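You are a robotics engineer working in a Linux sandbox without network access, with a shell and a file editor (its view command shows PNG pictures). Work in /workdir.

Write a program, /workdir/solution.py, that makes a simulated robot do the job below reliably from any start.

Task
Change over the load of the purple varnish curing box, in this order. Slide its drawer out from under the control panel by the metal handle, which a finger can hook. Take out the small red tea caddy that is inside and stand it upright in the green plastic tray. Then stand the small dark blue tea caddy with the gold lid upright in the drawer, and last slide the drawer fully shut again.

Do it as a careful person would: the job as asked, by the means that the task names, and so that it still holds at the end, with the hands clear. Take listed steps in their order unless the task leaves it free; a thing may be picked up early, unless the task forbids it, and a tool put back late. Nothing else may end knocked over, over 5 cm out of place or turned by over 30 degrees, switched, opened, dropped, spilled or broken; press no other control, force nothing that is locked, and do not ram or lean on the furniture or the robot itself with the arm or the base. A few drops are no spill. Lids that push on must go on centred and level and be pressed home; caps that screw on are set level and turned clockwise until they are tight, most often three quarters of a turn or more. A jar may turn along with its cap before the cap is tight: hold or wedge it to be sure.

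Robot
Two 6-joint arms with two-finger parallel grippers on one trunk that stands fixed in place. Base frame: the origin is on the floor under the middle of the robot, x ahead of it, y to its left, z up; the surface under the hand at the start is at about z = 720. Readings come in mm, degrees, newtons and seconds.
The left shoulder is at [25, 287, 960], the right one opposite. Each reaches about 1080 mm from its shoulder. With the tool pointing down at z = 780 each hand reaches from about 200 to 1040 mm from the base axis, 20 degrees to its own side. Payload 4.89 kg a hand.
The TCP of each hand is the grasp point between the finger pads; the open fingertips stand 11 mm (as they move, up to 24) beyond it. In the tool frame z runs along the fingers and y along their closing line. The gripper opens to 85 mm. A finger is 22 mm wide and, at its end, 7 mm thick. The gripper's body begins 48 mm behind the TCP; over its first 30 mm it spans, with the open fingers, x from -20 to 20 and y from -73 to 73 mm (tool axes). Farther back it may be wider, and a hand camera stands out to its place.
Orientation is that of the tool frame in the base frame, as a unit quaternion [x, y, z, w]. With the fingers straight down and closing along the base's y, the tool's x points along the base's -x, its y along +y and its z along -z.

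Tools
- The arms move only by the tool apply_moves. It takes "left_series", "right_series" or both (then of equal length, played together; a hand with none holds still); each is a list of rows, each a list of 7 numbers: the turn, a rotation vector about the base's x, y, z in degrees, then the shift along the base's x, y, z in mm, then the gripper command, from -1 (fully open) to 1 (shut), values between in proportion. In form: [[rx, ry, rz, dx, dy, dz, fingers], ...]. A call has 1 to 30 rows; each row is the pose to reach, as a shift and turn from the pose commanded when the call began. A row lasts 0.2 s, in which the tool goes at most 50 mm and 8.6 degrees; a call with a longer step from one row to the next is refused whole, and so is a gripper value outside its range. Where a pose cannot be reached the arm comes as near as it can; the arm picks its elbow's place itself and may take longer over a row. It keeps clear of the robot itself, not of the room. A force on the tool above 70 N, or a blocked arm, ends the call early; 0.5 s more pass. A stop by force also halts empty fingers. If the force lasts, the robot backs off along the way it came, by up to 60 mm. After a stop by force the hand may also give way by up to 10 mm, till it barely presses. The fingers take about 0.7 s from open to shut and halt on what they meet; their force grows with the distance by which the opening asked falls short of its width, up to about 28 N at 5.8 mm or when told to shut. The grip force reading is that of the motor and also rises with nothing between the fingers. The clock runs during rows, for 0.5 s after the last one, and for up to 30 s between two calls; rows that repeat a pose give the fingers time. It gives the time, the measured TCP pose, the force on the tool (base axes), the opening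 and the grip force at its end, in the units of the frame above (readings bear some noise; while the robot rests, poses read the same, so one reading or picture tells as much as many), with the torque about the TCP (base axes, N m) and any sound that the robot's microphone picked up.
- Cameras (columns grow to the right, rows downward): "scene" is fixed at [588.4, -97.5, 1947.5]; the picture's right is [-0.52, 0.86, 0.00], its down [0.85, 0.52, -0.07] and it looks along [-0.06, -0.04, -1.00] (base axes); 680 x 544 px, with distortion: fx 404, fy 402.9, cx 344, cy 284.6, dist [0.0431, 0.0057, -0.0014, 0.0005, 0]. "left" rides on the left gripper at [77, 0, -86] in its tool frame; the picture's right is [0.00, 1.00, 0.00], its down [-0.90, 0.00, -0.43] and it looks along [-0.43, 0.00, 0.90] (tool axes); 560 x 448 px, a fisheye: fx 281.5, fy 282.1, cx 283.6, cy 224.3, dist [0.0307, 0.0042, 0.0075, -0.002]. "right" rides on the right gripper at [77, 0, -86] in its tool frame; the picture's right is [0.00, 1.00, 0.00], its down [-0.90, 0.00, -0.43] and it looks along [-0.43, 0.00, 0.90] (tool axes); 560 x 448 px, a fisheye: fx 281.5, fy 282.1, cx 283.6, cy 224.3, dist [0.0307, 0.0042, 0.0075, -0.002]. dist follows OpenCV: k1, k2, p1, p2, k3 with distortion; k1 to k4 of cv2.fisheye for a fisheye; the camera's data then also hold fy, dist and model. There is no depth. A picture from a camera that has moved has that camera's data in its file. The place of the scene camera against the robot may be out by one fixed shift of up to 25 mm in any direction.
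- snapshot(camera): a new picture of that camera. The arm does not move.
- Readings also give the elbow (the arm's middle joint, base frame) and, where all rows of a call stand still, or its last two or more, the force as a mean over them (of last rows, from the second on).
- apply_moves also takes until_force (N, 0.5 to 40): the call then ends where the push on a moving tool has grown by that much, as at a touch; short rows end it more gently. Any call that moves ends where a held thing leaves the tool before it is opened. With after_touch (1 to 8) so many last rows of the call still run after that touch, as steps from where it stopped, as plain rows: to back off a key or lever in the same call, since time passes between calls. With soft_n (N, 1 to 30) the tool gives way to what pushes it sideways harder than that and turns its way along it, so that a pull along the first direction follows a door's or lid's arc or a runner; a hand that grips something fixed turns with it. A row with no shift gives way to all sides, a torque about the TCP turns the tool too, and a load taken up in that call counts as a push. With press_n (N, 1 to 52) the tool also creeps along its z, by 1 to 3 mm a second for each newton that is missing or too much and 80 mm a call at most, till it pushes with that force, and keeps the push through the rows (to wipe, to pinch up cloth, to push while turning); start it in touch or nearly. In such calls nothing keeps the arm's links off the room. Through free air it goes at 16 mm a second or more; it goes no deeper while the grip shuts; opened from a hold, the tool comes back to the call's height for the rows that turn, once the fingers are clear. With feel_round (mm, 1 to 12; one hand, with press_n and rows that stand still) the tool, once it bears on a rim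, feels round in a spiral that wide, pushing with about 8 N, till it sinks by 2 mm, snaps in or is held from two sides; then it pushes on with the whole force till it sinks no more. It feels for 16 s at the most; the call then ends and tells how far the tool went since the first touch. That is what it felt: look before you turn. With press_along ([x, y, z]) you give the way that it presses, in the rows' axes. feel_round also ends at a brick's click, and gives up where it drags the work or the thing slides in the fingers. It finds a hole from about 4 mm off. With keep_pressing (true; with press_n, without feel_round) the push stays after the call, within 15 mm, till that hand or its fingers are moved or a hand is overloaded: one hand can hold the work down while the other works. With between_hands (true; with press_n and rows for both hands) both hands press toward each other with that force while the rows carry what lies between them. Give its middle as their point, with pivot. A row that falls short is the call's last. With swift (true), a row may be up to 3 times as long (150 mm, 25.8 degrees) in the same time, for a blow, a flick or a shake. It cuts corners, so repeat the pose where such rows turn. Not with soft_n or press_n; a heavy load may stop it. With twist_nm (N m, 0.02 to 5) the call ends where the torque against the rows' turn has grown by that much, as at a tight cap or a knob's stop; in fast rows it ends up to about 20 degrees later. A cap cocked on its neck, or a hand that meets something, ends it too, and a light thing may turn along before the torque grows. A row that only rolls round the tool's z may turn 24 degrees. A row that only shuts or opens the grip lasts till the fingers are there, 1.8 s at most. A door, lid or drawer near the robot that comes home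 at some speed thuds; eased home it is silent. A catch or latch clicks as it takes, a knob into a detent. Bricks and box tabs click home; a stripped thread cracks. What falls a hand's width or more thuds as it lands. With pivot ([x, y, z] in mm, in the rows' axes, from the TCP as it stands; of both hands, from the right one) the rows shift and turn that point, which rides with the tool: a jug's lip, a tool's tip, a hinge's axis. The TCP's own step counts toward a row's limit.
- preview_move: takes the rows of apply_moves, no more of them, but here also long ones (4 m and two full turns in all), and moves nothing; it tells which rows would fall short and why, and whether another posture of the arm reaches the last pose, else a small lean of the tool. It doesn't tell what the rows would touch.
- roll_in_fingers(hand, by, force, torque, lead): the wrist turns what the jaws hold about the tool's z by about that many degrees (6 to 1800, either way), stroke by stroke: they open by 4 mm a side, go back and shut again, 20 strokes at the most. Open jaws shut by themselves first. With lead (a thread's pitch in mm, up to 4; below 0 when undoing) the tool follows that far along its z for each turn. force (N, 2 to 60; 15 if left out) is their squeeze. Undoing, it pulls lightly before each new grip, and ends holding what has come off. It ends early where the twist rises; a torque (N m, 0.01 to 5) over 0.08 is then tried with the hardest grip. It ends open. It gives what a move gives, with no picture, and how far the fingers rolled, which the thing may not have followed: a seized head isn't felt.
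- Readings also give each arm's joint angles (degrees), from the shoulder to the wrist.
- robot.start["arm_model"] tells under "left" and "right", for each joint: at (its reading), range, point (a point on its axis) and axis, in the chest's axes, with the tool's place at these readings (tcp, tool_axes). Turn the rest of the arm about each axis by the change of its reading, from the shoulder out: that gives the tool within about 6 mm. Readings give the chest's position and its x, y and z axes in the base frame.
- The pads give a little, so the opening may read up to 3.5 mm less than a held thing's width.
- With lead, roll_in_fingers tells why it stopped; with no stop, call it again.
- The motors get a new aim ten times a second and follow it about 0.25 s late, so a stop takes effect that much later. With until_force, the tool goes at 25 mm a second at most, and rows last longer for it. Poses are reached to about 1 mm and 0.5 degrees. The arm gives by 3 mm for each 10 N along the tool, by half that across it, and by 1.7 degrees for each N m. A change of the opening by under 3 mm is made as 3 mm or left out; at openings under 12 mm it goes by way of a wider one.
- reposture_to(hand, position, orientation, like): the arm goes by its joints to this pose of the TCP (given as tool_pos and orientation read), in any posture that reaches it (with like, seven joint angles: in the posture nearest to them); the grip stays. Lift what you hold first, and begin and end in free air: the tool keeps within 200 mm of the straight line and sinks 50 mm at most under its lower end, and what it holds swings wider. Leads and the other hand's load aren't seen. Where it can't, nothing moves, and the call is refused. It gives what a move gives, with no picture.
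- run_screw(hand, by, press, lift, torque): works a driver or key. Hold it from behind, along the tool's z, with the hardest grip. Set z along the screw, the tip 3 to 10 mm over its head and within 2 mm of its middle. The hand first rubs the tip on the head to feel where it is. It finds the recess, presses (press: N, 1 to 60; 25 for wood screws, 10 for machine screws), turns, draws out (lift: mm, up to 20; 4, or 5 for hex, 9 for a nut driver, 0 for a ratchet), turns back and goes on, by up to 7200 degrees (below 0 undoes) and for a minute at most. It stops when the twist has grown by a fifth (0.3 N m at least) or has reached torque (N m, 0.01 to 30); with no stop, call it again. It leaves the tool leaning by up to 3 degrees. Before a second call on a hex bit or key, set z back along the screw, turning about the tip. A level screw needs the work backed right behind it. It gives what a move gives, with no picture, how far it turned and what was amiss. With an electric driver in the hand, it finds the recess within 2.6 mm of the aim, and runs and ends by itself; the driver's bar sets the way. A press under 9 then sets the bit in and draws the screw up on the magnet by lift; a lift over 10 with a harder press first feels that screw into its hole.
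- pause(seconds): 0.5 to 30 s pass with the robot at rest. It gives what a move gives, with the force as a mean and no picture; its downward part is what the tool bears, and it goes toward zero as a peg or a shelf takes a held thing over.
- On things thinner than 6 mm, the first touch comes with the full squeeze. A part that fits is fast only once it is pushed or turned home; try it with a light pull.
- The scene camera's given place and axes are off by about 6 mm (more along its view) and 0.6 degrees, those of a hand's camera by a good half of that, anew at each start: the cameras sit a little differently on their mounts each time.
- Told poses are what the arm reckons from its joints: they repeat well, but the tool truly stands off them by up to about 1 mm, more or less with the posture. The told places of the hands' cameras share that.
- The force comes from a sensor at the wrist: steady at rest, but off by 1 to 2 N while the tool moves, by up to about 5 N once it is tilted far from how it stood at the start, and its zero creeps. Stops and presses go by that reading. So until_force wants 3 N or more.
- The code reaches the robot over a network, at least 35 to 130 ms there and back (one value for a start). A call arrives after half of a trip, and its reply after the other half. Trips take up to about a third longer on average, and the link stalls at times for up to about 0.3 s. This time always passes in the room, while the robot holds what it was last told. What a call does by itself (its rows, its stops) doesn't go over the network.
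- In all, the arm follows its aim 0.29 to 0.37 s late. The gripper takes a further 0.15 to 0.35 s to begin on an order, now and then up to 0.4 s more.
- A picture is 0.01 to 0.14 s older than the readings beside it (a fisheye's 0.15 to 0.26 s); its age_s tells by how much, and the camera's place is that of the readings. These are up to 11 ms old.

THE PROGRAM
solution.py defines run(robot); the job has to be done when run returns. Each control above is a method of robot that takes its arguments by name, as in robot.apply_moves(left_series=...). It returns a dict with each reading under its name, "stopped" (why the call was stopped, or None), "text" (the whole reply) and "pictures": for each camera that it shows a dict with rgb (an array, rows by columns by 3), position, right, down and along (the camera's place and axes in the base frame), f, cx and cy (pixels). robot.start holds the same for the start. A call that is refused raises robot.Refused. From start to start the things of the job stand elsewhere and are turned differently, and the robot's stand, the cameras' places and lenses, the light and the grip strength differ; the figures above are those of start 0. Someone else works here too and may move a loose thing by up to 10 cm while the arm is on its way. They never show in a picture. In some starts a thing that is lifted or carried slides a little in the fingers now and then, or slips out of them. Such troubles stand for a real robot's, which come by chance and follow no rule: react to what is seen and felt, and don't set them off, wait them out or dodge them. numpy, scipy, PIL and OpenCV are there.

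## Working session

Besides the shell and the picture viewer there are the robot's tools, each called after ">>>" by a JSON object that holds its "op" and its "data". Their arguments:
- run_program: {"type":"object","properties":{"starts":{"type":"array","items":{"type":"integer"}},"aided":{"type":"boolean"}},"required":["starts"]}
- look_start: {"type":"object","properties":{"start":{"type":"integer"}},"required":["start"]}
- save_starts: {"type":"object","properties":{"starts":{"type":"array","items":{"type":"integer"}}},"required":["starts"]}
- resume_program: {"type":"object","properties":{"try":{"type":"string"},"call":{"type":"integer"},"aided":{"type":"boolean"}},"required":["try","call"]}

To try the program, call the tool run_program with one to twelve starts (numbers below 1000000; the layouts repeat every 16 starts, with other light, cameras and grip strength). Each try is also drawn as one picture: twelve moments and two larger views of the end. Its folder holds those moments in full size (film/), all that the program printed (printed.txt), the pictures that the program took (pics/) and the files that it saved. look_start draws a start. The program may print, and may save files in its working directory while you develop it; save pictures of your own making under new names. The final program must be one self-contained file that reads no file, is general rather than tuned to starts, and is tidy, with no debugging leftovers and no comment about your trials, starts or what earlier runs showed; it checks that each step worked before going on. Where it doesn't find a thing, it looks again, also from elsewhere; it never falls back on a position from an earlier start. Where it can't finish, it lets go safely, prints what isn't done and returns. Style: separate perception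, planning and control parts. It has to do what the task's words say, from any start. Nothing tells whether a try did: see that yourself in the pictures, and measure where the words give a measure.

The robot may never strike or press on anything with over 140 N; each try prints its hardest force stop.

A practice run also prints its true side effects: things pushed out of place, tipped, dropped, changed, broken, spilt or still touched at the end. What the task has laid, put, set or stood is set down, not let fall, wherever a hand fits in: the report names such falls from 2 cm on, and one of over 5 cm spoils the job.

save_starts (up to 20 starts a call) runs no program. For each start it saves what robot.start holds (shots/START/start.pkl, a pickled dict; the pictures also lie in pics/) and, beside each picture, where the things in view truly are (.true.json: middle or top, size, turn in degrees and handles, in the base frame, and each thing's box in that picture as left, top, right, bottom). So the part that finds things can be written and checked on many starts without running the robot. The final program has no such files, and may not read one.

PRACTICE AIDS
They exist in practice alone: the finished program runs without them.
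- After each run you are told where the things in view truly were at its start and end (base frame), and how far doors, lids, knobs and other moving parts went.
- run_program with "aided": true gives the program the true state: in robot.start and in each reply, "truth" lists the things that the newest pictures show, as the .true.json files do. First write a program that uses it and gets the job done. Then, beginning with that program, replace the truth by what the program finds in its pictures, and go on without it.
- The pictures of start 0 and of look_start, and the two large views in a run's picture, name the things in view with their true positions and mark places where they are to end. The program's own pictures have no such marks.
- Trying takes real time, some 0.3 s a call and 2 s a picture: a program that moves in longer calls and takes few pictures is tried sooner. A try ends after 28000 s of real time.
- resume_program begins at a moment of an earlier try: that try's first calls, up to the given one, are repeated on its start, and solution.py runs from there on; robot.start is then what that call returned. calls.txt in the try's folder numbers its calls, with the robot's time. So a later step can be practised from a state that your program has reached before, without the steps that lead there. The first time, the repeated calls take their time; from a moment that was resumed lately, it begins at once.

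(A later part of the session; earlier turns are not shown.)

>>> {"op": "run_program", "data": {"starts": [0,3,1,7,2,11,14], "aided": true}}

```text
start 0: the program ran to its end; ended at 308 s after 102 calls; force stops 0; side effects: none; picture: runs/008_start0/film.png
truly, at the start (base frame, mm): varnish curing box drawer middle [1110.0, 50.0, 775.0], slid to 0.0 (shut 0.0, open 200.0); pass tray top [328.0, 11.0, 724.0], turned -86.0 degrees; small tea caddy middle [948.0, -352.0, 738.0], turned 148.0 degrees; empty bobbin middle [620.0, 135.0, 733.0], turned -172.0 degrees; empty bobbin middle [620.0, 220.0, 733.0], turned -24.0 degrees; empty bobbin middle [620.0, 50.0, 733.0], turned 97.0 degrees; foam pad middle [620.0, 330.0, 728.0]; passed tray middle [328.0, 11.0, 755.0], turned -86.0 degrees; reject tray middle [400.0, 430.0, 755.0], turned -92.0 degrees
truly, at the end (base frame, mm): varnish curing box drawer middle [910.0, 50.0, 775.0], slid to 200.0 (shut 0.0, open 200.0); small tea caddy middle [986.0, -52.0, 770.0], turned 83.0 degrees; pass tray top [328.0, 11.0, 724.0], turned -86.0 degrees; small tea caddy middle [948.0, -352.0, 738.0], turned 148.0 degrees; varnish curing box drawer compartment top [964.0, 50.0, 752.0], turned -90.0 degrees; reject tray middle [400.0, 430.0, 755.0], turned -92.0 degrees; gift box lid middle [560.0, 780.0, 736.0], turned -91.0 degrees; drawer gift box middle [670.0, 550.0, 745.0], turned -90.0 degrees; gift box drawer middle [668.0, 550.0, 736.0], slid to 0.0 (shut 0.0, open 90.0)
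truly, parts that move: varnish curing box drawer slides from 0 (shut) to 200 (open) mm: 0 at the start, 0 to 200 on the way, 200 at the end; gift box drawer slides from 0 (shut) to 90 (open) mm: 0 at the start, 0 to 0 on the way, 0 at the end; ribbon winder crank turns from 0 (shut) to 360 (open) degrees: 0 at the start, 0 to 0 on the way, 0 at the end; ribbon winder zero button slides from 0 (shut) to 5 (open) mm: -0 at the start, -0 to -0 on the way, -0 at the end; varnish curing box power switch turns from 0 (shut) to 90 (open) degrees: 0 at the start, 0 to 0 on the way, 0 at the end; varnish curing box start button slides from 0 (shut) to 5 (open) mm: -0 at the start, -0 to -0 on the way, -0 at the end; ribbon winder bobbin cup turns from 0 (shut) to 360 (open) degrees: 0 at the start, 0 to 0 on the way, 0 at the end
Setback: the red caddy does not show where it was.
Setback: the red caddy does not show where it was.
Setback: the red caddy does not show where it was.
Setback: the red caddy does not show where it was.
Setback: the red caddy does not show where it was.
Setback: the red caddy does not show where it was.
Setback: the red caddy does not show where it was.
Setback: the red caddy does not show where it was.
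Setback: the red caddy does not show where it was.
Setback: the red caddy does not show where it was.
Stopped: the red caddy could not be stood in the tray. Not done: standing the red caddy in the tray; standing the blue caddy in the drawer; shutting the drawer.

start 3: the program ran to its end; ended at 274 s after 121 calls; force stops 0; side effects: none; picture: runs/008_start3/film.png
truly, at the start (base frame, mm): varnish curing box drawer middle [1060.0, 0.0, 775.0], slid to 0.0 (shut 0.0, open 200.0); small tea caddy middle [1020.0, -43.0, 770.0], turned 170.0 degrees; pass tray top [303.0, -77.0, 724.0], turned 92.0 degrees; small tea caddy middle [727.0, -352.0, 738.0], turned 118.0 degrees; empty bobbin middle [544.0, 170.0, 733.0], turned -24.0 degrees; empty bobbin middle [544.0, 85.0, 733.0], turned -172.0 degrees; foam pad middle [570.0, 280.0, 728.0]; empty bobbin middle [544.0, 0.0, 733.0], turned 97.0 degrees; reject tray middle [350.0, 380.0, 755.0], turned -92.0 degrees; passed tray middle [303.0, -77.0, 755.0], turned 92.0 degrees; ribbon winder crank middle [873.0, 335.0, 820.0], turned to 0.0 degrees (shut 0.0, open 360.0); drawer gift box middle [620.0, 500.0, 745.0], turned -90.0 degrees; gift box drawer middle [618.0, 500.0, 736.0], slid to 0.0 (shut 0.0, open 90.0)
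truly, at the end (base frame, mm): varnish curing box drawer middle [1060.0, 0.0, 775.0], slid to 0.0 (shut 0.0, open 200.0); small tea caddy middle [301.0, -69.0, 742.0], turned 169.0 degrees; pass tray top [303.0, -77.0, 724.0], turned 92.0 degrees; reject tray middle [350.0, 380.0, 755.0], turned -92.0 degrees; drawer gift box middle [620.0, 500.0, 745.0], turned -90.0 degrees
truly, parts that move: varnish curing box drawer slides from 0 (shut) to 200 (open) mm: 0 at the start, 0 to 200 on the way, 0 at the end; ribbon winder crank turns from 0 (shut) to 360 (open) degrees: 0 at the start, 0 to 0 on the way, 0 at the end; gift box drawer slides from 0 (shut) to 90 (open) mm: 0 at the start, 0 to 0 on the way, 0 at the end; ribbon winder zero button slides from 0 (shut) to 5 (open) mm: -0 at the start, -0 to -0 on the way, -0 at the end; ribbon winder bobbin cup turns from 0 (shut) to 360 (open) degrees: 0 at the start, 0 to 0 on the way, 0 at the end; varnish curing box power switch turns from 0 (shut) to 90 (open) degrees: 0 at the start, 0 to 0 on the way, 0 at the end; varnish curing box start button slides from 0 (shut) to 5 (open) mm: -0 at the start, -0 to -0 on the way, -0 at the end
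Done: shutting the drawer.

start 1: the program ran to its end; ended at 307 s after 120 calls; force stops 0; side effects: caddy tipped; caddy was dropped, not set down; small tea caddy was let fall 15 cm into its place; picture: runs/008_start1/film.png
truly, at the start (base frame, mm): varnish curing box drawer middle [1110.0, 50.0, 775.0], slid to 0.0 (shut 0.0, open 200.0); pass tray top [390.0, 49.0, 724.0], turned 70.0 degrees; small tea caddy middle [657.0, -482.0, 738.0], turned -162.0 degrees; empty bobbin middle [608.0, 135.0, 733.0], turned -172.0 degrees; empty bobbin middle [608.0, 220.0, 733.0], turned -24.0 degrees; empty bobbin middle [608.0, 50.0, 733.0], turned 97.0 degrees; passed tray middle [390.0, 49.0, 755.0], turned 70.0 degrees; foam pad middle [620.0, 330.0, 728.0]; reject tray middle [400.0, 430.0, 755.0], turned -92.0 degrees
truly, at the end (base frame, mm): varnish curing box drawer middle [910.0, 50.0, 775.0], slid to 200.0 (shut 0.0, open 200.0); small tea caddy middle [474.0, 62.0, 742.0], turned -94.0 degrees; pass tray top [390.0, 49.0, 724.0], turned 70.0 degrees; small tea caddy middle [657.0, -482.0, 738.0], turned -162.0 degrees; varnish curing box drawer compartment top [964.0, 50.0, 752.0], turned -90.0 degrees; reject tray middle [400.0, 430.0, 755.0], turned -92.0 degrees; gift box lid middle [560.0, 780.0, 736.0], turned -91.0 degrees; drawer gift box middle [670.0, 550.0, 745.0], turned -90.0 degrees; gift box drawer middle [668.0, 550.0, 736.0], slid to 0.0 (shut 0.0, open 90.0)
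truly, parts that move: varnish curing box drawer slides from 0 (shut) to 200 (open) mm: 0 at the start, 0 to 200 on the way, 200 at the end; gift box drawer slides from 0 (shut) to 90 (open) mm: 0 at the start, 0 to 0 on the way, 0 at the end; ribbon winder crank turns from 0 (shut) to 360 (open) degrees: 0 at the start, 0 to 0 on the way, 0 at the end; ribbon winder zero button slides from 0 (shut) to 5 (open) mm: -0 at the start, -0 to -0 on the way, -0 at the end; varnish curing box power switch turns from 0 (shut) to 90 (open) degrees: 0 at the start, 0 to 0 on the way, 0 at the end; varnish curing box start button slides from 0 (shut) to 5 (open) mm: -0 at the start, -0 to -0 on the way, -0 at the end; ribbon winder bobbin cup turns from 0 (shut) to 360 (open) degrees: 0 at the start, 0 to 0 on the way, 0 at the end; hot melt dispenser pump lever turns from 0 (shut) to 45 (open) degrees: -0 at the start, -0 to -0 on the way, -0 at the end
Setback: fake drop.
Stopped: the red caddy was not found. Not done: standing the red caddy in the tray; standing the blue caddy in the drawer; shutting the drawer.

start 7: the program ran to its end; ended at 516 s after 211 calls; force stops 0; side effects: none; picture: runs/008_start7/film.png
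truly, at the start (base frame, mm): varnish curing box drawer middle [1010.0, 0.0, 775.0], slid to 0.0 (shut 0.0, open 200.0); small tea caddy middle [1059.0, -52.0, 770.0], turned -139.0 degrees; pass tray top [308.0, -71.0, 724.0], turned -83.0 degrees; small tea caddy middle [614.0, -530.0, 738.0], turned -75.0 degrees; empty bobbin middle [502.0, 85.0, 733.0], turned -172.0 degrees; empty bobbin middle [502.0, 170.0, 733.0], turned -24.0 degrees; empty bobbin middle [502.0, 0.0, 733.0], turned 97.0 degrees; foam pad middle [520.0, 280.0, 728.0]; varnish curing box power switch middle [928.0, 120.0, 895.0], turned to 0.0 degrees (shut 0.0, open 90.0); passed tray middle [308.0, -71.0, 755.0], turned -83.0 degrees; ribbon winder crank middle [823.0, 335.0, 820.0], turned to 0.0 degrees (shut 0.0, open 360.0); varnish curing box start button middle [934.0, 40.0, 902.0], slid to -0.0 (shut 0.0, open 5.0); reject tray middle [300.0, 380.0, 755.0], turned -92.0 degrees
truly, at the end (base frame, mm): varnish curing box drawer middle [1010.0, 0.0, 775.0], slid to 0.0 (shut 0.0, open 200.0); small tea caddy middle [309.0, -63.0, 742.0], turned -138.0 degrees; pass tray top [308.0, -71.0, 724.0], turned -83.0 degrees; small tea caddy middle [1040.0, 4.0, 770.0], turned 149.0 degrees; gift box lid middle [460.0, 730.0, 736.0], turned -91.0 degrees; drawer gift box middle [570.0, 500.0, 745.0], turned -90.0 degrees; reject tray middle [300.0, 380.0, 755.0], turned -92.0 degrees; gift box drawer middle [568.0, 500.0, 736.0], slid to 0.0 (shut 0.0, open 90.0); foam pad middle [520.0, 280.0, 728.0]
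truly, parts that move: varnish curing box drawer slides from 0 (shut) to 200 (open) mm: 0 at the start, 0 to 200 on the way, 0 at the end; varnish curing box power switch turns from 0 (shut) to 90 (open) degrees: 0 at the start, 0 to 0 on the way, 0 at the end; ribbon winder crank turns from 0 (shut) to 360 (open) degrees: 0 at the start, 0 to 0 on the way, 0 at the end; varnish curing box start button slides from 0 (shut) to 5 (open) mm: -0 at the start, -0 to -0 on the way, -0 at the end; gift box drawer slides from 0 (shut) to 90 (open) mm: 0 at the start, 0 to 0 on the way, 0 at the end; ribbon winder zero button slides from 0 (shut) to 5 (open) mm: -0 at the start, -0 to -0 on the way, -0 at the end; ribbon winder bobbin cup turns from 0 (shut) to 360 (open) degrees: 0 at the start, 0 to 0 on the way, 0 at the end
Setback: the blue caddy has been moved.
Setback: fake drop.
Setback: the blue caddy does not show where it was.
Setback: the blue caddy does not show where it was.
Setback: the blue caddy slipped from the fingers.
Done: shutting the drawer.

start 2: the program ran to its end; ended at 425 s after 137 calls; force stops 0; side effects: caddy tipped; picture: runs/008_start2/film.png
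truly, at the start (base frame, mm): varnish curing box drawer middle [1060.0, 50.0, 775.0], slid to 0.0 (shut 0.0, open 200.0); small tea caddy middle [1021.0, -17.0, 770.0], turned -75.0 degrees; pass tray top [390.0, 17.0, 724.0], turned 96.0 degrees; small tea caddy middle [763.0, -404.0, 738.0], turned 114.0 degrees; empty bobbin middle [597.0, 220.0, 733.0], turned -24.0 degrees; empty bobbin middle [597.0, 135.0, 733.0], turned -172.0 degrees; foam pad middle [570.0, 330.0, 728.0]; empty bobbin middle [597.0, 50.0, 733.0], turned 97.0 degrees; passed tray middle [390.0, 17.0, 755.0], turned 96.0 degrees; ribbon winder crank middle [873.0, 385.0, 820.0], turned to 0.0 degrees (shut 0.0, open 360.0); reject tray middle [350.0, 430.0, 755.0], turned -92.0 degrees; varnish curing box power switch middle [978.0, 170.0, 895.0], turned to 0.0 degrees (shut 0.0, open 90.0)
truly, at the end (base frame, mm): varnish curing box drawer middle [860.0, 50.0, 775.0], slid to 200.0 (shut 0.0, open 200.0); small tea caddy middle [392.0, 12.0, 742.0], turned -75.0 degrees; pass tray top [390.0, 17.0, 724.0], turned 96.0 degrees; small tea caddy middle [652.0, -216.0, 743.0], turned 90.0 degrees; varnish curing box drawer compartment top [914.0, 50.0, 752.0], turned -90.0 degrees; reject tray middle [350.0, 430.0, 755.0], turned -92.0 degrees; drawer gift box middle [620.0, 550.0, 745.0], turned -90.0 degrees; gift box drawer middle [618.0, 550.0, 736.0], slid to 0.0 (shut 0.0, open 90.0); gift box lid middle [510.0, 780.0, 736.0], turned -91.0 degrees; foam pad middle [570.0, 330.0, 728.0]
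truly, parts that move: varnish curing box drawer slides from 0 (shut) to 200 (open) mm: 0 at the start, 0 to 200 on the way, 200 at the end; ribbon winder crank turns from 0 (shut) to 360 (open) degrees: 0 at the start, 0 to 0 on the way, 0 at the end; varnish curing box power switch turns from 0 (shut) to 90 (open) degrees: 0 at the start, 0 to 0 on the way, 0 at the end; gift box drawer slides from 0 (shut) to 90 (open) mm: 0 at the start, 0 to 0 on the way, 0 at the end; ribbon winder zero button slides from 0 (shut) to 5 (open) mm: -0 at the start, -0 to -0 on the way, -0 at the end; ribbon winder bobbin cup turns from 0 (shut) to 360 (open) degrees: 0 at the start, 0 to 0 on the way, 0 at the end; varnish curing box start button slides from 0 (shut) to 5 (open) mm: -0 at the start, -0 to -0 on the way, -0 at the end
Setback: the blue caddy does not show where it was.
Setback: the blue caddy does not show where it was.
Setback: the blue caddy does not show where it was.
Setback: the blue caddy does not show where it was.
Setback: the blue caddy does not show where it was.
Setback: the blue caddy does not show where it was.
Setback: the blue caddy does not show where it was.
Setback: the blue caddy does not show where it was.
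Setback: the blue caddy does not show where it was.
Stopped: the blue caddy could not be stood in the drawer. Not done: standing the blue caddy in the drawer; shutting the drawer.

start 11: the program ran to its end; ended at 488 s after 216 calls; force stops 0; side effects: caddy tipped; picture: runs/008_start11/film.png
truly, at the start (base frame, mm): varnish curing box drawer middle [1110.0, 50.0, 775.0], slid to 0.0 (shut 0.0, open 200.0); pass tray top [501.0, 56.0, 724.0], turned -86.0 degrees; small tea caddy middle [834.0, -495.0, 738.0], turned -6.0 degrees; passed tray middle [501.0, 56.0, 755.0], turned -86.0 degrees; foam pad middle [620.0, 330.0, 728.0]; empty bobbin middle [795.0, 135.0, 733.0], turned -172.0 degrees; empty bobbin middle [795.0, 220.0, 733.0], turned -24.0 degrees; empty bobbin middle [795.0, 50.0, 733.0], turned 97.0 degrees; reject tray middle [400.0, 430.0, 755.0], turned -92.0 degrees
truly, at the end (base frame, mm): varnish curing box drawer middle [912.0, 50.0, 775.0], slid to 198.7 (shut 0.0, open 200.0); small tea caddy middle [768.0, -115.0, 743.0], turned 142.0 degrees; pass tray top [501.0, 56.0, 724.0], turned -86.0 degrees; small tea caddy middle [834.0, -495.0, 738.0], turned -6.0 degrees; varnish curing box drawer compartment top [965.0, 50.0, 752.0], turned -90.0 degrees; reject tray middle [400.0, 430.0, 755.0], turned -92.0 degrees; drawer gift box middle [670.0, 550.0, 745.0], turned -90.0 degrees; gift box drawer middle [668.0, 550.0, 736.0], slid to 0.0 (shut 0.0, open 90.0)
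truly, parts that move: varnish curing box drawer slides from 0 (shut) to 200 (open) mm: 0 at the start, 0 to 200 on the way, 198.7 at the end; gift box drawer slides from 0 (shut) to 90 (open) mm: 0 at the start, 0 to 0 on the way, 0 at the end; ribbon winder crank turns from 0 (shut) to 360 (open) degrees: 0 at the start, 0 to 0 on the way, 0 at the end; ribbon winder zero button slides from 0 (shut) to 5 (open) mm: -0 at the start, -0 to -0 on the way, -0 at the end; varnish curing box power switch turns from 0 (shut) to 90 (open) degrees: 0 at the start, 0 to 0 on the way, 0 at the end; varnish curing box start button slides from 0 (shut) to 5 (open) mm: -0 at the start, -0 to -0 on the way, -0 at the end; ribbon winder bobbin cup turns from 0 (shut) to 360 (open) degrees: 0 at the start, 0 to 0 on the way, 0 at the end
Stopped: the red caddy could not be stood in the tray. Not done: standing the red caddy in the tray; standing the blue caddy in the drawer; shutting the drawer.

start 14: the program ran to its end; ended at 231 s after 109 calls; force stops 0; side effects: none; picture: runs/008_start14/film.png
truly, at the start (base frame, mm): varnish curing box drawer middle [1060.0, 50.0, 775.0], slid to 0.0 (shut 0.0, open 200.0); pass tray top [410.0, 106.0, 724.0], turned -157.0 degrees; small tea caddy middle [1008.0, -504.0, 738.0], turned -130.0 degrees; passed tray middle [410.0, 106.0, 755.0], turned -157.0 degrees; foam pad middle [570.0, 330.0, 728.0]; empty bobbin middle [732.0, 135.0, 733.0], turned -172.0 degrees; empty bobbin middle [732.0, 220.0, 733.0], turned -24.0 degrees; empty bobbin middle [732.0, 50.0, 733.0], turned 97.0 degrees
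truly, at the end (base frame, mm): varnish curing box drawer middle [1060.0, 50.0, 775.0], slid to 0.0 (shut 0.0, open 200.0); small tea caddy middle [429.0, 97.0, 742.0], turned -141.0 degrees; pass tray top [410.0, 106.0, 724.0], turned -157.0 degrees; small tea caddy middle [1089.0, 55.0, 770.0], turned -71.0 degrees; reject tray middle [350.0, 430.0, 755.0], turned -92.0 degrees; drawer gift box middle [620.0, 550.0, 745.0], turned -90.0 degrees; gift box drawer middle [618.0, 550.0, 736.0], slid to 0.0 (shut 0.0, open 90.0); gift box lid middle [510.0, 780.0, 736.0], turned -91.0 degrees; foam pad middle [570.0, 330.0, 728.0]
truly, parts that move: varnish curing box drawer slides from 0 (shut) to 200 (open) mm: 0 at the start, 0 to 200 on the way, 0 at the end; gift box drawer slides from 0 (shut) to 90 (open) mm: 0 at the start, 0 to 0 on the way, 0 at the end; ribbon winder crank turns from 0 (shut) to 360 (open) degrees: 0 at the start, 0 to 0 on the way, 0 at the end; ribbon winder zero button slides from 0 (shut) to 5 (open) mm: -0 at the start, -0 to -0 on the way, -0 at the end; varnish curing box power switch turns from 0 (shut) to 90 (open) degrees: 0 at the start, 0 to 0 on the way, 0 at the end; ribbon winder bobbin cup turns from 0 (shut) to 360 (open) degrees: 0 at the start, 0 to 0 on the way, 0 at the end; varnish curing box start button slides from 0 (shut) to 5 (open) mm: -0 at the start, -0 to -0 on the way, -0 at the end
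Setback: the blue caddy has been moved.
Done: shutting the drawer.
```

```bash
cd /workdir && cat > dev/lg.sh <<'E'
#!/bin/bash
# usage: lg.sh run from-pattern lines [moves]
f=/workdir/runs/$1/log.txt
if [ -z "$4" ]; then grep -v "^  #[0-9]* t" $f; else cat $f; fi | sed -n "/$2/,\$p" | head -$3 | sed -E 's/array\(//g; s/np.float64//g; s/\]\)/]/g; s/ +/ /g; s/\[\(\[[0-9. ,-]*724.0\].*//; s/ uf / /; s/the force on the tool changed.*/TOUCH/' | cut -c1-${W:-210}
E
chmod +x dev/lg.sh; dev/lg.sh 008_start0 "Done: opening" 12 m; echo; dev/lg.sh 008_start3 "Done: opening" 24 m; echo;  dev/lg.sh 008_start1 "fake drop" 12 m; echo; dev/lg.sh 008_start2 "Done: standing the red" 36
```

```text
Done: opening the drawer.
 #27 t56.1 l n21 [-30.1 38.6 20.8 254.3 47.3 85.4 -1. ] -> [911.1 100.4 952.8 -60. -0.3 19.8] F [-0.6, -0.4, 0.3] gap 84.8 []
 #28 snap left [([986.0, -52.0, 770.0], 0), ([948.0, -352.0, 738.0], 0)] 
 find_caddies [([983.9, -53. , 770. ], [0., 0., 1.], 0.92, 1)]
 find_caddies [([983.9, -53. , 770. ], [0., 0., 1.], 0.92, 1)]
 FORCED Drag(side='right', pick=[981.2, -52.9, 813.4, 149.9, 0. , -40.5], shift=[-28.2, 28.4, 0. ], opening=0.0)
 #29 t60.9 l n15 [ 7.2 7. 29.9 -265.6 229.8 48.6 -1. ] -> [ 645.7 329.8 1002. -29.9 -0.1 10.1] F [-0.1, -0.6, 0.1] gap 84.8 []
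 #30 t64.7 l n15 [ 2.8 9.9 29.8 -265.7 230.2 48. -1. ] -> [ 380.5 559.6 1050.3 -0.3 0. -0. ] F [-0.2, -0.2, 0.4] gap 84.8 []
 #31 t70.0 r n23 [-13.2 17.4 74.1 289.9 253.5 -75.2 1. ] -> [ 669.8 -306.1 975.1 74.9 0.2 -20.2] F [-0.7, -1.3, 0.4] gap 0.0 []
 #32 t75.3 r n23 [-20.1 -8.5 74.1 290. 253.3 -75.1 1. ] -> [959.5 -52.9 899.6 149.9 -0.1 -40.6] F [-1.7, 2.8, -3.2] gap 0.0 []
 #33 snap right [([986.0, -52.0, 770.0], 0), ([948.0, -352.0, 738.0], 0)] 
 find_caddies []

Done: opening the drawer.
 #27 t55.6 l n15 [-19. 44.4 -7.9 282.4 54.8 85.2 -1. ] -> [887.4 56.9 953.6 -89.9 -0.1 20. ] F [-0.1, -1.0, -0.2] gap 85.2 []
 #28 snap left [([820.0, -43.0, 770.0], 0), ([727.0, -352.0, 738.0], 0)] 
 find_caddies [([818.1, -39.2, 770. ], [0., 0., 1.], 0.94, 1)]
 find_caddies [([818.1, -39.2, 770. ], [0., 0., 1.], 0.94, 1)]
 FORCED Drag(side='left', pick=[ 820.2, -39.2, 813.4, -179.9, 0. , -9. ], shift=[40. , 0.1, 0. ], opening=0.0)
 #29 t62.1 l n14 [ 13.7 -5.7 -44.8 -113.6 -48.1 -26.8 1. ] -> [ 774.2 8.8 926.8 -134.8 -0.3 5.7] F [0.7, -0.9, -0.1] gap 0.0 []
 #30 t65.6 l n14 [ 5.6 -14.1 -44.9 46. -48. -26.8 1. ] -> [820.3 -39.1 899.6 179.9 -0.1 -9.2] F [-0.8, 0.0, 0.0] gap 0.0 []
 #31 snap left [([820.0, -43.0, 770.0], 0), ([727.0, -352.0, 738.0], 0)] 
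 find_caddies [([820.8, -42.4, 770. ], [0., 0., 1.], 0.94, 1)]
 FORCED Drag(side='left', pick=[ 822.9, -42.4, 813.4, -179.9, 0. , -9. ], shift=[40. , 0.1, 0. ], opening=0.0)
 #32 t69.3 l n3 [-0.1 0.2 0.2 2.6 -3.3 0.4 1. ] -> [ 822.2 -43. 901. -180. -0.1 -9.2] F [0.3, -0.4, -0.9] gap 0.0 []
 #33 t71.8 l n9 [ 0. 0. 0. 0.7 0.6 -42.6 1. ] uf6.0 -> [ 823.1 -42.4 857.6 -180. -0.1 -9.2] F [0.1, -0.6, -0.6] gap 0.0 []
 #34 t74.4 l n9 [ 0. 0. 0. -0.2 -0. -41.2 1. ] uf6.0 -> [ 823.3 -42.4 816.5 -180. -0.1 -9.2] F [-1.3, -0.4, 0.3] gap 0.0 []
 #35 t80.1 l n25 [ 0. 0. 0. 40. 0.1 0. 1. ] -> [862.8 -42.2 811.9 180. 0. -9.2] F [-2.3, -0.3, 4.5] gap 0.0 []
 #36 t81.8 l n5 [ 0. 0. 0. 0. 0. 45. 1.] -> [ 862.6 -41.8 854.2 -180. -0.1 -9.2] F [-0.4, -0.1, -0.8] gap 0.0 []
 #37 t83.6 l n5 [ 0. 0. 0. 0. 0. 45.8 1. ] -> [ 863.4 -42. 900.6 -180. -0.1 -9.2] F [-0.7, 0.1, -1.1] gap 0.0 []
 #38 snap left [([860.0, -43.0, 770.0], 0), ([727.0, -352.0, 738.0], 0)] 
 find_caddies [([860.6, -42.2, 770. ], [0., 0., 1.], 0.95, 1)]
 PLAN Carry(side='left', pick=[ 858.5, -42.2, 782.8, -179.9, 0. , -9. ], opening=(80.0), goal='tray', height=18.0, place=[ 299.7, -68. , 754.8, -179.9, 0. , -9. ], release=(80.0)) room [21.9]
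 #39 t88.2 l n3 [-0.1 0.2 0.1 -4.9 -0.2 -0.6 1. ] -> [ 858.3 -42.2 899.6 -179.9 0.6 -8.9] F [0.4, 0.4, -0.8] gap 0.0 []
 #40 t90.5 l n3 [ 0. 0. 0. 0. 0. 0. -0.9] -> [ 858.2 -42.2 899.7 -179.9 0.6 -8.9] F [0.5, -0.1, -0.9] gap 80.0 []
 #41 snap left [([860.0, -43.0, 770.0], 0), ([727.0, -352.0, 738.0], 0)] 
 find_caddies [([860.1, -42. , 770. ], [0., 0., 1.], 0.95, 1)]

Setback: fake drop.
 #47 snap left [([474.0, 62.0, 742.0], 180), ([657.0, -482.0, 738.0], 0)] 
 find_caddies []
 find_tray (Frame(origin=[383.2, 44.6, 720. ], yaw=(69.51897234174484)), (0.612928910705105))
 #48 t103.1 l n15 [ 25.7 -51.6 6.9 -47.7 -27.5 49.2 1. ] -> [373.2 -2.3 949.1 30.3 0. 20.3] F [-0.5, -0.3, -1.1] gap 0.0 []
 #49 t105.4 l n3 [ 0. 0. 0. 0. 0. 0. -1.] -> [372.9 -2.3 949.2 30.3 0. 20.3] F [-0.4, -0.3, -1.2] gap 85.3 []
 #50 snap left [([474.0, 62.0, 742.0], 180), ([657.0, -482.0, 738.0], 0)] 
 find_caddies [([473.8, 59.8, 742. ], [-0., -0., -1.], 0.65, 1), ([921.4, 270. , 738. ], [0., 0., 1.], 0.53, 0)]
 find_caddies [([473.8, 59.8, 742. ], [-0., -0., -1.], 0.65, 1), ([921.4, 270. , 738. ], [0., 0., 1.], 0.53, 0)]
 #51 t108.1 l n5 [-0.1 0.3 -0.3 53.2 34.6 -5.9 -1. ] -> [426.1 32.3 943.3 29.9 0.1 20.1] F [-0.6, -1.3, -1.2] gap 85.3 []
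 #52 snap left [([474.0, 62.0, 742.0], 180), ([657.0, -482.0, 738.0], 0)] 
 find_caddies [([967.9, 287.7, 744. ], [-0.9, -0.4, 0. ], 0.6, 0), ([471.7, 58.5, 742. ], [-0., -0., -1.], 0.6, 1)]

Done: standing the red caddy in the tray.
 #53 snap scene [([392.0, 12.0, 742.0], 0), ([763.0, -404.0, 738.0], 0)] 
 find_caddies [([394.2, 4.2, 742. ], [0., 0., 1.], 0.88, 0), ([ 759.6, -420.1, 738. ], [0., 0., 1.], 0.87, 0), ([629.2, 568.8, 744. ], [-0., -1., 0.], 0.56, 0)]
 #55 snap right [([392.0, 12.0, 742.0], 0), ([763.0, -404.0, 738.0], 0)] 
 find_caddies [([ 762. , -405.9, 738. ], [0., 0., 1.], 0.88, 1)]
 PLAN Carry(side='right', pick=[ 752.8, -405.9, 747.2, 0. , 0. , 45. ], opening=(80.0), goal='table', height=24.0, place=[ 662.5, -233.3, 753.2, 0. , 0. , -45. ], release=(80.0)) room [45.2]
 #57 snap right [([392.0, 12.0, 742.0], 0), ([763.0, -404.0, 738.0], 0)] 
 find_caddies [([ 761.2, -405.2, 738. ], [0., 0., 1.], 0.9, 1)]
 PLAN Carry(side='right', pick=[ 752. , -405.2, 747.2, 0. , 0. , 45. ], opening=(80.0), goal='table', height=24.0, place=[ 662.5, -233.3, 753.2, 0. , 0. , -45. ], release=(80.0)) room [45.2]
 #60 snap right [([392.0, 12.0, 742.0], 0), ([763.0, -404.0, 738.0], 0)] 
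 find_caddies [([ 759.1, -404.6, 738. ], [0., 0., 1.], 0.88, 1)]
 #73 snap right [([392.0, 12.0, 742.0], 0), ([652.0, -216.0, 743.0], 90)] 
 find_caddies [([ 651.6, -218.1, 744. ], [1., 0., 0.], 0.81, 1)]
 PLAN Carry(side='right', pick=[ 642.4, -218.3, 753.2, 1.1, 0. , 45. ], opening=(80.0), goal='drawer', height=18.0, place=[ 908.9, 47.4, 779.2, -135. , 0. , -45. ], release=(80.0)) room [50.3]
 #75 snap right [([392.0, 12.0, 742.0], 0), ([652.0, -216.0, 743.0], 90)] 
 find_caddies [([ 647.2, -216.8, 744. ], [1., 0., 0.], 0.76, 1)]
 PLAN Carry(side='right', pick=[ 638.1, -216.9, 753.2, 1. , 0. , 45. ], opening=(80.0), goal='drawer', height=18.0, place=[ 908.9, 47.4, 779.2, -135. , 0. , -45. ], release=(80.0)) room [50.4]
 #78 snap right [([392.0, 12.0, 742.0], 0), ([652.0, -216.0, 743.0], 90)] 
 find_caddies [([ 651. , -217.3, 744. ], [1., 0., 0.], 0.67, 1)]
Setback: the blue caddy does not show where it was.
 #80 snap right [([392.0, 12.0, 742.0], 0), ([652.0, -216.0, 743.0], 90)] 
 find_caddies [([ 647.2, -216.9, 744. ], [1., 0., 0.], 0.75, 1)]
 PLAN Carry(side='right', pick=[ 638. , -217. , 753.2, 0.4, 0. , 45. ], opening=(80.0), goal='drawer', height=18.0, place=[ 908.9, 47.4, 779.2, -135. , 0. , -45. ], release=(80.0)) room [50.5]
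 #82 snap right [([392.0, 12.0, 742.0], 0), ([652.0, -216.0, 743.0], 90)] 
 find_caddies [([ 647.3, -216.6, 744. ], [1., 0., 0.], 0.74, 1)]
 PLAN Carry(side='right', pick=[ 638.1, -217.1, 753.2, 2.6, 0. , 45. ], opening=(80.0), goal='drawer', height=18.0, place=[ 908.9, 47.4, 779.2, -135. , 0. , -45. ], release=(80.0)) room [50.2]
 #85 snap right [([392.0, 12.0, 742.0], 0), ([652.0, -216.0, 743.0], 90)] 
 find_caddies [([ 650.9, -217.2, 744. ], [1., 0., 0.], 0.67, 1)]
Setback: the blue caddy does not show where it was.
 #87 snap right [([392.0, 12.0, 742.0], 0), ([652.0, -216.0, 743.0], 90)] 
 find_caddies [([ 647.5, -217.1, 744. ], [ 1., -0., 0.], 0.75, 1)]
 PLAN Carry(side='right', pick=[ 638.3, -217. , 753.2, -0.1, 0. , 45. ], opening=(80.0), goal='drawer', height=18.0, place=[ 908.9, 47.4, 779.2, -135. , 0. , -45. ], release=(80.0)) room [50.6]
 #89 snap right [([392.0, 12.0, 742.0], 0), ([652.0, -216.0, 743.0], 90)] 
 find_caddies [([ 646.9, -217. , 744. ], [1., 0., 0.], 0.76, 1)]
 PLAN Carry(side='right', pick=[ 637.7, -217.2, 753.2, 1.3, 0. , 45. ], opening=(80.0), goal='drawer', height=18.0, place=[ 908.9, 47.4, 779.2, -135. , 0. , -45. ], release=(80.0)) room [50.3]
 #92 snap right [([392.0, 12.0, 742.0], 0), ([652.0, -216.0, 743.0], 90)] 
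```

```bash
cd /workdir && dev/lg.sh 008_start11 "Done: opening" 60; echo; dev/lg.sh 008_start7 "Done: standing the red" 90
```

```text
Done: opening the drawer.
 #30 snap left [([984.0, 145.0, 770.0], 0), ([834.0, -495.0, 738.0], 0)] 
 find_caddies [([983.2, 146.4, 770. ], [0., 0., 1.], 0.94, 1)]
 find_caddies [([983.2, 146.4, 770. ], [0., 0., 1.], 0.94, 1)]
 PLAN Carry(side='left', pick=[ 976.2, 139.4, 778.4, -135.1, 0. , -49.5], opening=(80.0), goal='table', height=24.0, place=[ 659.3, -227.4, 753.9, -135.1, 0. , 40.5], release=(80.0)) room [11.]
 #33 snap left [([984.0, 145.0, 770.0], 0), ([834.0, -495.0, 738.0], 0)] 
 find_caddies [([983.5, 145.1, 770. ], [0., 0., 1.], 0.95, 0)]
 PLAN Carry(side='left', pick=[ 976.5, 138.1, 778.4, -135.1, 0. , -49.5], opening=(80.0), goal='table', height=24.0, place=[ 659.3, -227.4, 753.9, -135.1, 0. , 40.5], release=(80.0)) room [12.]
 #36 snap left [([984.0, 145.0, 770.0], 0), ([834.0, -495.0, 738.0], 0)] 
 find_caddies [([983.8, 144.8, 770. ], [0., 0., 1.], 0.95, 0), ([1172.2, -45. , 744. ], [-0.9, 0.4, 0. ], 0.53, 0)]
 #50 snap left [([644.0, -232.0, 744.0], 90), ([834.0, -495.0, 738.0], 0)] 
 find_caddies [([ 645.5, -229.2, 744. ], [0.7, 0.7, 0. ], 0.92, 1), ([ 848.9, -530.4, 744. ], [-0.5, 0.9, 0. ], 0.57, 0)]
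 PLAN Carry(side='right', pick=[ 639. , -235.7, 753.2, 44.4, 0. , 45. ], opening=(80.0), goal='tray', height=18.0, place=[455. , 56.7, 751.2, 52.4, 0. , -45. ], release=(80.0)) room [54.]
 #54 snap right [([644.0, -232.0, 744.0], 90), ([834.0, -495.0, 738.0], 0)] 
 find_caddies [([ 643.4, -234.3, 744. ], [0.7, 0.7, 0. ], 0.82, 1)]
 PLAN Carry(side='right', pick=[ 636.7, -240.7, 753.2, 43.6, 0. , 45. ], opening=(80.0), goal='tray', height=18.0, place=[455. , 56.7, 751.2, 52.4, 0. , -45. ], release=(80.0)) room [54.]
 #57 snap right [([644.0, -232.0, 744.0], 90), ([834.0, -495.0, 738.0], 0)] 
 find_caddies [([ 645.2, -231.2, 744. ], [0.7, 0.7, 0. ], 0.71, 1)]
 #64 snap right [([450.0, 49.0, 892.0], 180), ([834.0, -495.0, 738.0], 0)] 
 find_tray (Frame(origin=[496.2, 52.4, 720. ], yaw=(95.29121660726128)), (0.2957052556629681))
 #71 snap right [([450.0, 50.0, 742.0], 180), ([834.0, -495.0, 738.0], 0)] 
 find_caddies [([449.1, 50.6, 742. ], [-0., -0., -1.], 0.98, 1)]
 find_tray (Frame(origin=[496.3, 52.5, 720. ], yaw=(95.10240643317982)), (0.5147489563378493))
 PLAN Carry(side='right', pick=[454.7, 57.9, 751.2, 52.4, 0. , -45. ], opening=(80.0), goal='table', height=24.0, place=[ 761.1, -124. , 753.2, 52.4, 0. , 45. ], release=(80.0)) room [23.5]
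 #73 snap right [([450.0, 50.0, 742.0], 180), ([834.0, -495.0, 738.0], 0)] 
 find_caddies [([449.3, 51. , 742. ], [-0., -0., -1.], 0.98, 1)]
 PLAN Carry(side='right', pick=[454.9, 58.3, 751.2, 52.4, 0. , -45. ], opening=(80.0), goal='table', height=24.0, place=[ 761.1, -124. , 753.2, 52.4, 0. , 45. ], release=(80.0)) room [23.3]
 #76 snap right [([450.0, 50.0, 742.0], 180), ([834.0, -495.0, 738.0], 0)] 
 find_caddies [([449.7, 50.1, 742. ], [-0., -0., -1.], 0.99, 1)]
 #89 snap right [([767.0, -118.0, 744.0], 90), ([834.0, -495.0, 738.0], 0)] 
 find_caddies [([ 767. , -120.9, 744. ], [0.6, 0.8, 0. ], 0.83, 1)]
 PLAN Carry(side='right', pick=[ 765.1, -123.3, 756.6, 51.7, 0. , 13.5], opening=(80.0), goal='table', height=(24.0), place=[ 764.8, -119.1, 756.6, 52.4, 0. , 13.5], release=(80.0)) room [25.4]
 #91 snap right [([767.0, -118.0, 744.0], 90), ([834.0, -495.0, 738.0], 0)] 
 find_caddies [([ 766.3, -120.1, 744. ], [0.6, 0.8, 0. ], 0.84, 1)]
 PLAN Carry(side='right', pick=[ 764.5, -122.5, 756.6, 53.4, 0. , 13.5], opening=(80.0), goal='table', height=(24.0), place=[ 764.8, -119.1, 756.6, 52.4, 0. , 13.5], release=(80.0)) room [26.3]
 #94 snap right [([767.0, -118.0, 744.0], 90), ([834.0, -495.0, 738.0], 0)] 
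 find_caddies [([ 767. , -119.3, 744. ], [0.6, 0.8, 0. ], 0.86, 1)]
 #107 snap right [([768.0, -116.0, 743.0], 90), ([834.0, -495.0, 738.0], 0)] 
 find_caddies [([ 766.9, -117.4, 744. ], [0.6, 0.8, 0. ], 0.84, 1)]
 PLAN Carry(side='right', pick=[ 765.1, -119.8, 756.6, 52.8, 0. , 13.5], opening=(80.0), goal='table', height=(24.0), place=[ 764.8, -119.1, 756.6, 52.4, 0. , 13.5], release=(80.0)) room [25.7]
 #109 snap right [([768.0, -116.0, 743.0], 90), ([834.0, -495.0, 738.0], 0)] 
 find_caddies [([ 767.2, -117.6, 744. ], [0.6, 0.8, 0. ], 0.84, 1)]
 PLAN Carry(side='right', pick=[ 765.4, -120. , 756.6, 52.5, 0. , 13.5], opening=(80.0), goal='table', height=(24.0), place=[ 764.8, -119.1, 756.6, 52.4, 0. , 13.5], release=(80.0)) room [25.4]
 #112 snap right [([768.0, -116.0, 743.0], 90), ([834.0, -495.0, 738.0], 0)] 
 find_caddies [([ 766.6, -117.4, 744. ], [0.6, 0.8, 0. ], 0.85, 1)]
 #125 snap right [([767.0, -115.0, 743.0], 90), ([834.0, -495.0, 738.0], 0)] 
 find_caddies [([ 767. , -116.4, 744. ], [0.6, 0.8, 0. ], 0.85, 1)]
 PLAN Carry(side='right', pick=[ 765.2, -118.8, 756.6, 53.7, 0. , 13.5], opening=(80.0), goal='table', height=(24.0), place=[ 764.8, -119.1, 756.6, 52.4, 0. , 13.5], release=(80.0)) room [25.9]
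 #127 snap right [([767.0, -115.0, 743.0], 90), ([834.0, -495.0, 738.0], 0)] 
 find_caddies [([ 766.8, -116.9, 744. ], [0.6, 0.8, 0. ], 0.84, 1)]
 PLAN Carry(side='right', pick=[ 765. , -119.4, 756.6, 53.3, 0. , 13.5], opening=(80.0), goal='table', height=(24.0), place=[ 764.8, -119.1, 756.6, 52.4, 0. , 13.5], release=(80.0)) room [25.9]
 #130 snap right [([767.0, -115.0, 743.0], 90), ([834.0, -495.0, 738.0], 0)] 
 find_caddies [([ 766.1, -117. , 744. ], [0.6, 0.8, 0. ], 0.85, 1)]
 #143 snap right [([768.0, -115.0, 743.0], 90), ([834.0, -495.0, 738.0], 0)] 
 find_caddies [([ 767.8, -116.4, 744. ], [0.6, 0.8, 0. ], 0.85, 1)]
 PLAN Carry(side='right', pick=[ 766. , -118.9, 756.6, 53.5, 0. , 13.5], opening=(80.0), goal='table', height=(24.0), place=[ 764.8, -119.1, 756.6, 52.4, 0. , 13.5], release=(80.0)) room [25.1]
 #145 snap right [([768.0, -115.0, 743.0], 90), ([834.0, -495.0, 738.0], 0)] 
 find_caddies [([ 767.4, -116.8, 744. ], [0.6, 0.8, 0. ], 0.84, 1)]
 PLAN Carry(side='right', pick=[ 765.6, -119.2, 756.6, 53.2, 0. , 13.5], opening=(80.0), goal='table', height=(24.0), place=[ 764.8, -119.1, 756.6, 52.4, 0. , 13.5], release=(80.0)) room [25.4]
 #148 snap right [([768.0, -115.0, 743.0], 90), ([834.0, -495.0, 738.0], 0)] 

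Done: standing the red caddy in the tray.
 #52 snap scene [([309.0, -63.0, 742.0], 0), ([614.0, -530.0, 738.0], 0)] 
 find_caddies [([ 616.7, -524. , 738. ], [0., 0., 1.], 0.9, 0), ([436.3, 693.6, 744. ], [-0., 1., 0.], 0.62, 1), ([571.6, 531.6, 738. ], [0., 0., 1.], 0.54, 0)]
 #54 snap right [([309.0, -63.0, 742.0], 0), ([614.0, -530.0, 738.0], 0)] 
 find_caddies [([ 612.3, -529.9, 738. ], [0., 0., 1.], 0.89, 1)]
 PLAN Carry(side='right', pick=[ 612.3, -529.9, 751. , 0. , 0. , 0. ], opening=(80.0), goal='drawer', height=18.0, place=[838.8, 3.2, 783. , 0. , 0. , 0. ], release=(80.0)) room [54.]
 #56 snap right [([309.0, -63.0, 742.0], 0), ([614.0, -530.0, 738.0], 0)] 
 find_caddies [([ 612.7, -530.2, 738. ], [0., 0., 1.], 0.91, 0)]
 PLAN Carry(side='right', pick=[ 612.7, -530.2, 751. , 0. , 0. , 0. ], opening=(80.0), goal='drawer', height=18.0, place=[838.8, 3.2, 783. , 0. , 0. , 0. ], release=(80.0)) room [54.]
 #59 snap right [([309.0, -63.0, 742.0], 0), ([701.0, -565.0, 738.0], 0)] 
 find_caddies [([ 700.3, -565.4, 738. ], [0., 0., 1.], 0.89, 1)]
Setback: the blue caddy has been moved.
 #61 snap right [([309.0, -63.0, 742.0], 0), ([701.0, -565.0, 738.0], 0)] 
 find_caddies [([ 699.3, -565.5, 738. ], [0., 0., 1.], 0.89, 1)]
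 PLAN Carry(side='right', pick=[ 699.3, -565.5, 751. , 0. , 0. , 0. ], opening=(80.0), goal='drawer', height=18.0, place=[838.8, 3.2, 783. , 0. , 0. , 0. ], release=(80.0)) room [54.]
 #63 snap right [([309.0, -63.0, 742.0], 0), ([701.0, -565.0, 738.0], 0)] 
 find_caddies [([ 700.2, -565.1, 738. ], [0., 0., 1.], 0.91, 0)]
 PLAN Carry(side='right', pick=[ 700.2, -565.1, 751. , 0. , 0. , 0. ], opening=(80.0), goal='drawer', height=18.0, place=[838.8, 3.2, 783. , 0. , 0. , 0. ], release=(80.0)) room [54.]
 #66 snap right [([309.0, -63.0, 742.0], 0), ([701.0, -565.0, 738.0], 0)] 
 find_caddies [([ 700.4, -565.3, 738. ], [0., 0., 1.], 0.93, 1)]
Setback: fake drop.
 #77 snap right [([309.0, -63.0, 742.0], 0), ([777.0, 93.0, 776.0], 90)] 
 find_caddies []
 #80 snap right [([309.0, -63.0, 742.0], 0), ([777.0, 93.0, 776.0], 90)] 
 find_caddies []
 #82 snap right [([309.0, -63.0, 742.0], 0), ([777.0, 93.0, 776.0], 90)] 
 find_caddies [([774.5, 92.5, 776. ], [-0.2, -1. , 0. ], 0.87, 1)]
 #84 snap right [([309.0, -63.0, 742.0], 0), ([777.0, 93.0, 776.0], 90)] 
 find_caddies [([774.3, 90.9, 776. ], [-0.2, -1. , 0. ], 0.85, 1)]
 PLAN Drag(side='right', pick=[778.7, 95.8, 824.8, 15. , 0. , 4.5], shift=[ 34.7, -20. , 0. ], opening=0.0) room [22.3]
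 #86 snap right [([309.0, -63.0, 742.0], 0), ([777.0, 93.0, 776.0], 90)] 
 find_caddies [([778.8, 92.5, 776. ], [-0.2, -1. , 0. ], 0.8, 1)]
 PLAN Drag(side='right', pick=[783.3, 97.4, 824.8, 15. , 0. , 4.5], shift=[ 34.7, -20. , 0. ], opening=0.0) room [26.4]
 #93 snap right [([309.0, -63.0, 742.0], 0), ([779.0, 86.0, 775.0], 90)] 
 find_caddies [([777.8, 86.3, 776. ], [-0.2, -1. , 0. ], 0.82, 1)]
 PLAN Drag(side='right', pick=[782.3, 91.2, 824.8, 15. , 0. , 4.5], shift=[ 34.7, -20. , 0. ], opening=0.0) room [25.5]
 #95 snap right [([309.0, -63.0, 742.0], 0), ([779.0, 86.0, 775.0], 90)] 
 find_caddies [([778.5, 86.3, 776. ], [-0.2, -1. , 0. ], 0.81, 1)]
 PLAN Drag(side='right', pick=[782.9, 91.2, 824.8, 15. , 0. , 4.5], shift=[ 34.7, -20. , 0. ], opening=0.0) room [26.]
 #101 snap right [([309.0, -63.0, 742.0], 0), ([770.0, 75.0, 775.0], 90)] 
 find_caddies [([768.6, 75.8, 776. ], [-0.2, -1. , 0. ], 0.85, 1)]
 PLAN Drag(side='right', pick=[772.7, 75.8, 824.8, 0. , 0. , 4.5], shift=[40., 0., 0.], opening=0.0) room [21.6]
 #103 snap right [([309.0, -63.0, 742.0], 0), ([770.0, 75.0, 775.0], 90)] 
 find_caddies [([778.4, 73.4, 776. ], [-0.2, -1. , 0. ], 0.68, 1)]
Setback: the blue caddy does not show where it was.
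 #106 snap right [([309.0, -63.0, 742.0], 0), ([770.0, 75.0, 775.0], 90)] 
 find_caddies [([769.4, 72.2, 776. ], [-0.2, -1. , 0. ], 0.86, 1)]
 find_caddies [([769.4, 72.2, 776. ], [-0.2, -1. , 0. ], 0.86, 1)]
 PLAN Drag(side='right', pick=[771.5, 72.2, 825.4, 180. , 0. , -9. ], shift=[40., 0., 0.], opening=0.0) room [20.6]
 #108 snap right [([309.0, -63.0, 742.0], 0), ([770.0, 75.0, 775.0], 90)] 
 find_caddies [([771. , 75.9, 776. ], [-0.2, -1. , 0. ], 0.85, 1), ([451.6, 655.2, 744. ], [0.1, 1. , 0. ], 0.63, 1)]
 PLAN Drag(side='right', pick=[771.1, 75.9, 825.9, 180. , 0. , -13.5], shift=[40., 0., 0.], opening=0.0) room [18.9]
 #115 snap right [([309.0, -63.0, 742.0], 0), ([783.0, 75.0, 776.0], 90)] 
 find_caddies [([448.5, 660.9, 744. ], [0.1, 1. , 0. ], 0.58, 1)]
Setback: the blue caddy does not show where it was.
 #116 snap right [([309.0, -63.0, 742.0], 0), ([783.0, 75.0, 776.0], 90)] 
 find_caddies [([449. , 660.6, 744. ], [0.1, 1. , 0. ], 0.57, 1)]
 #121 snap left [([309.0, -63.0, 742.0], 0), ([783.0, 75.0, 776.0], 90)] 
 find_caddies [([785.9, 73.4, 776. ], [-0.2, -1. , 0. ], 0.77, 1), ([1126.9, -262.4, 738. ], [0., 0., 1.], 0.57, 0)]
 find_caddies [([785.9, 73.4, 776. ], [-0.2, -1. , 0. ], 0.77, 1), ([1126.9, -262.4, 738. ], [0., 0., 1.], 0.57, 0)]
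 PLAN Drag(side='left', pick=[781.1, 74.7, 824. , 0. , 0. , 0. ], shift=[ 38.6, -10.3, 0. ], opening=0.0) room [29.5]
 #123 snap left [([309.0, -63.0, 742.0], 0), ([783.0, 75.0, 776.0], 90)] 
 find_caddies [([781. , 75.3, 776. ], [-0.2, -1. , 0. ], 0.84, 1)]
 PLAN Drag(side='left', pick=[776.2, 76.6, 824. , 0. , 0. , 0. ], shift=[ 38.6, -10.3, 0. ], opening=0.0) room [24.7]
 #129 snap left [([309.0, -63.0, 742.0], 0), ([794.0, 69.0, 776.0], 90)] 
 find_caddies [([793. , 68.2, 776. ], [-0.2, -1. , 0. ], 0.83, 1)]
 PLAN Drag(side='left', pick=[788.1, 69.5, 824. , 0. , 0. , 0. ], shift=[ 38.6, -10.3, 0. ], opening=0.0) room [36.6]
 #131 snap left [([309.0, -63.0, 742.0], 0), ([794.0, 69.0, 776.0], 90)] 
 find_caddies [([792.9, 68.2, 776. ], [-0.2, -1. , 0. ], 0.82, 1)]
 PLAN Drag(side='left', pick=[788.1, 69.4, 824. , 0. , 0. , 0. ], shift=[ 38.6, -10.3, 0. ], opening=0.0) room [36.6]
 #137 snap left [([309.0, -63.0, 742.0], 0), ([832.0, 59.0, 776.0], 90)] 
 find_caddies [([830.2, 58.6, 776. ], [-0.1, -1. , 0. ], 0.89, 1)]
 PLAN Carry(side='right', pick=[829. , 50.3, 785.9, 81.5, 0. , 40.5], opening=(66.0), goal='drawer', height=18.0, place=[858.9, 11.1, 778.4, 127.5, 0. , -49.5], release=(80.0)) room [14.5]
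 #143 snap right [([309.0, -63.0, 742.0], 0), ([832.0, 59.0, 776.0], 90)] 
 find_caddies [([830.5, 56.8, 776. ], [-0.1, -1. , 0. ], 0.9, 1)]
 PLAN Carry(side='right', pick=[829.2, 47.7, 785.2, 81.9, 0. , 45. ], opening=(80.0), goal='drawer', height=18.0, place=[858.4, 9.7, 779.2, 135. , 0. , -45. ], release=(80.0)) room [11.1]
 #147 snap right [([309.0, -63.0, 742.0], 0), ([832.0, 59.0, 776.0], 90)] 
 find_caddies [([830.9, 56.9, 776. ], [-0.1, -1. , 0. ], 0.93, 1)]
Setback: the blue caddy slipped from the fingers.
 #158 snap right [([309.0, -63.0, 742.0], 0), ([867.0, 0.0, 770.0], 0)] 
 find_caddies []
 #162 snap right [([309.0, -63.0, 742.0], 0), ([867.0, 0.0, 770.0], 0)] 
 find_caddies [([866.9, -1.8, 770. ], [0., 0., 1.], 0.9, 1)]
 find_caddies [([866.9, -1.8, 770. ], [0., 0., 1.], 0.9, 1)]
 PLAN Carry(side='right', pick=[864.3, -3.3, 782.6, 30. , 0. , 13.5], opening=(80.0), goal='drawer', height=18.0, place=[837.3, 0.6, 782.6, 60. , 0. , 13.5], release=(80.0)) room [17.1]
 #165 snap right [([309.0, -63.0, 742.0], 0), ([867.0, 0.0, 770.0], 0)] 
 find_caddies [([865.9, -0.3, 770. ], [0., 0., 1.], 0.92, 1)]
 PLAN Carry(side='right', pick=[863.3, -1.8, 782.6, 30. , 0. , 13.5], opening=(80.0), goal='drawer', height=18.0, place=[837.3, 0.6, 782.6, 60. , 0. , 13.5], release=(80.0)) room [18.1]
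 #168 snap right [([309.0, -63.0, 742.0], 0), ([867.0, 0.0, 770.0], 0)] 
 find_caddies [([865.9, -0.5, 770. ], [0., 0., 1.], 0.92, 1)]
```

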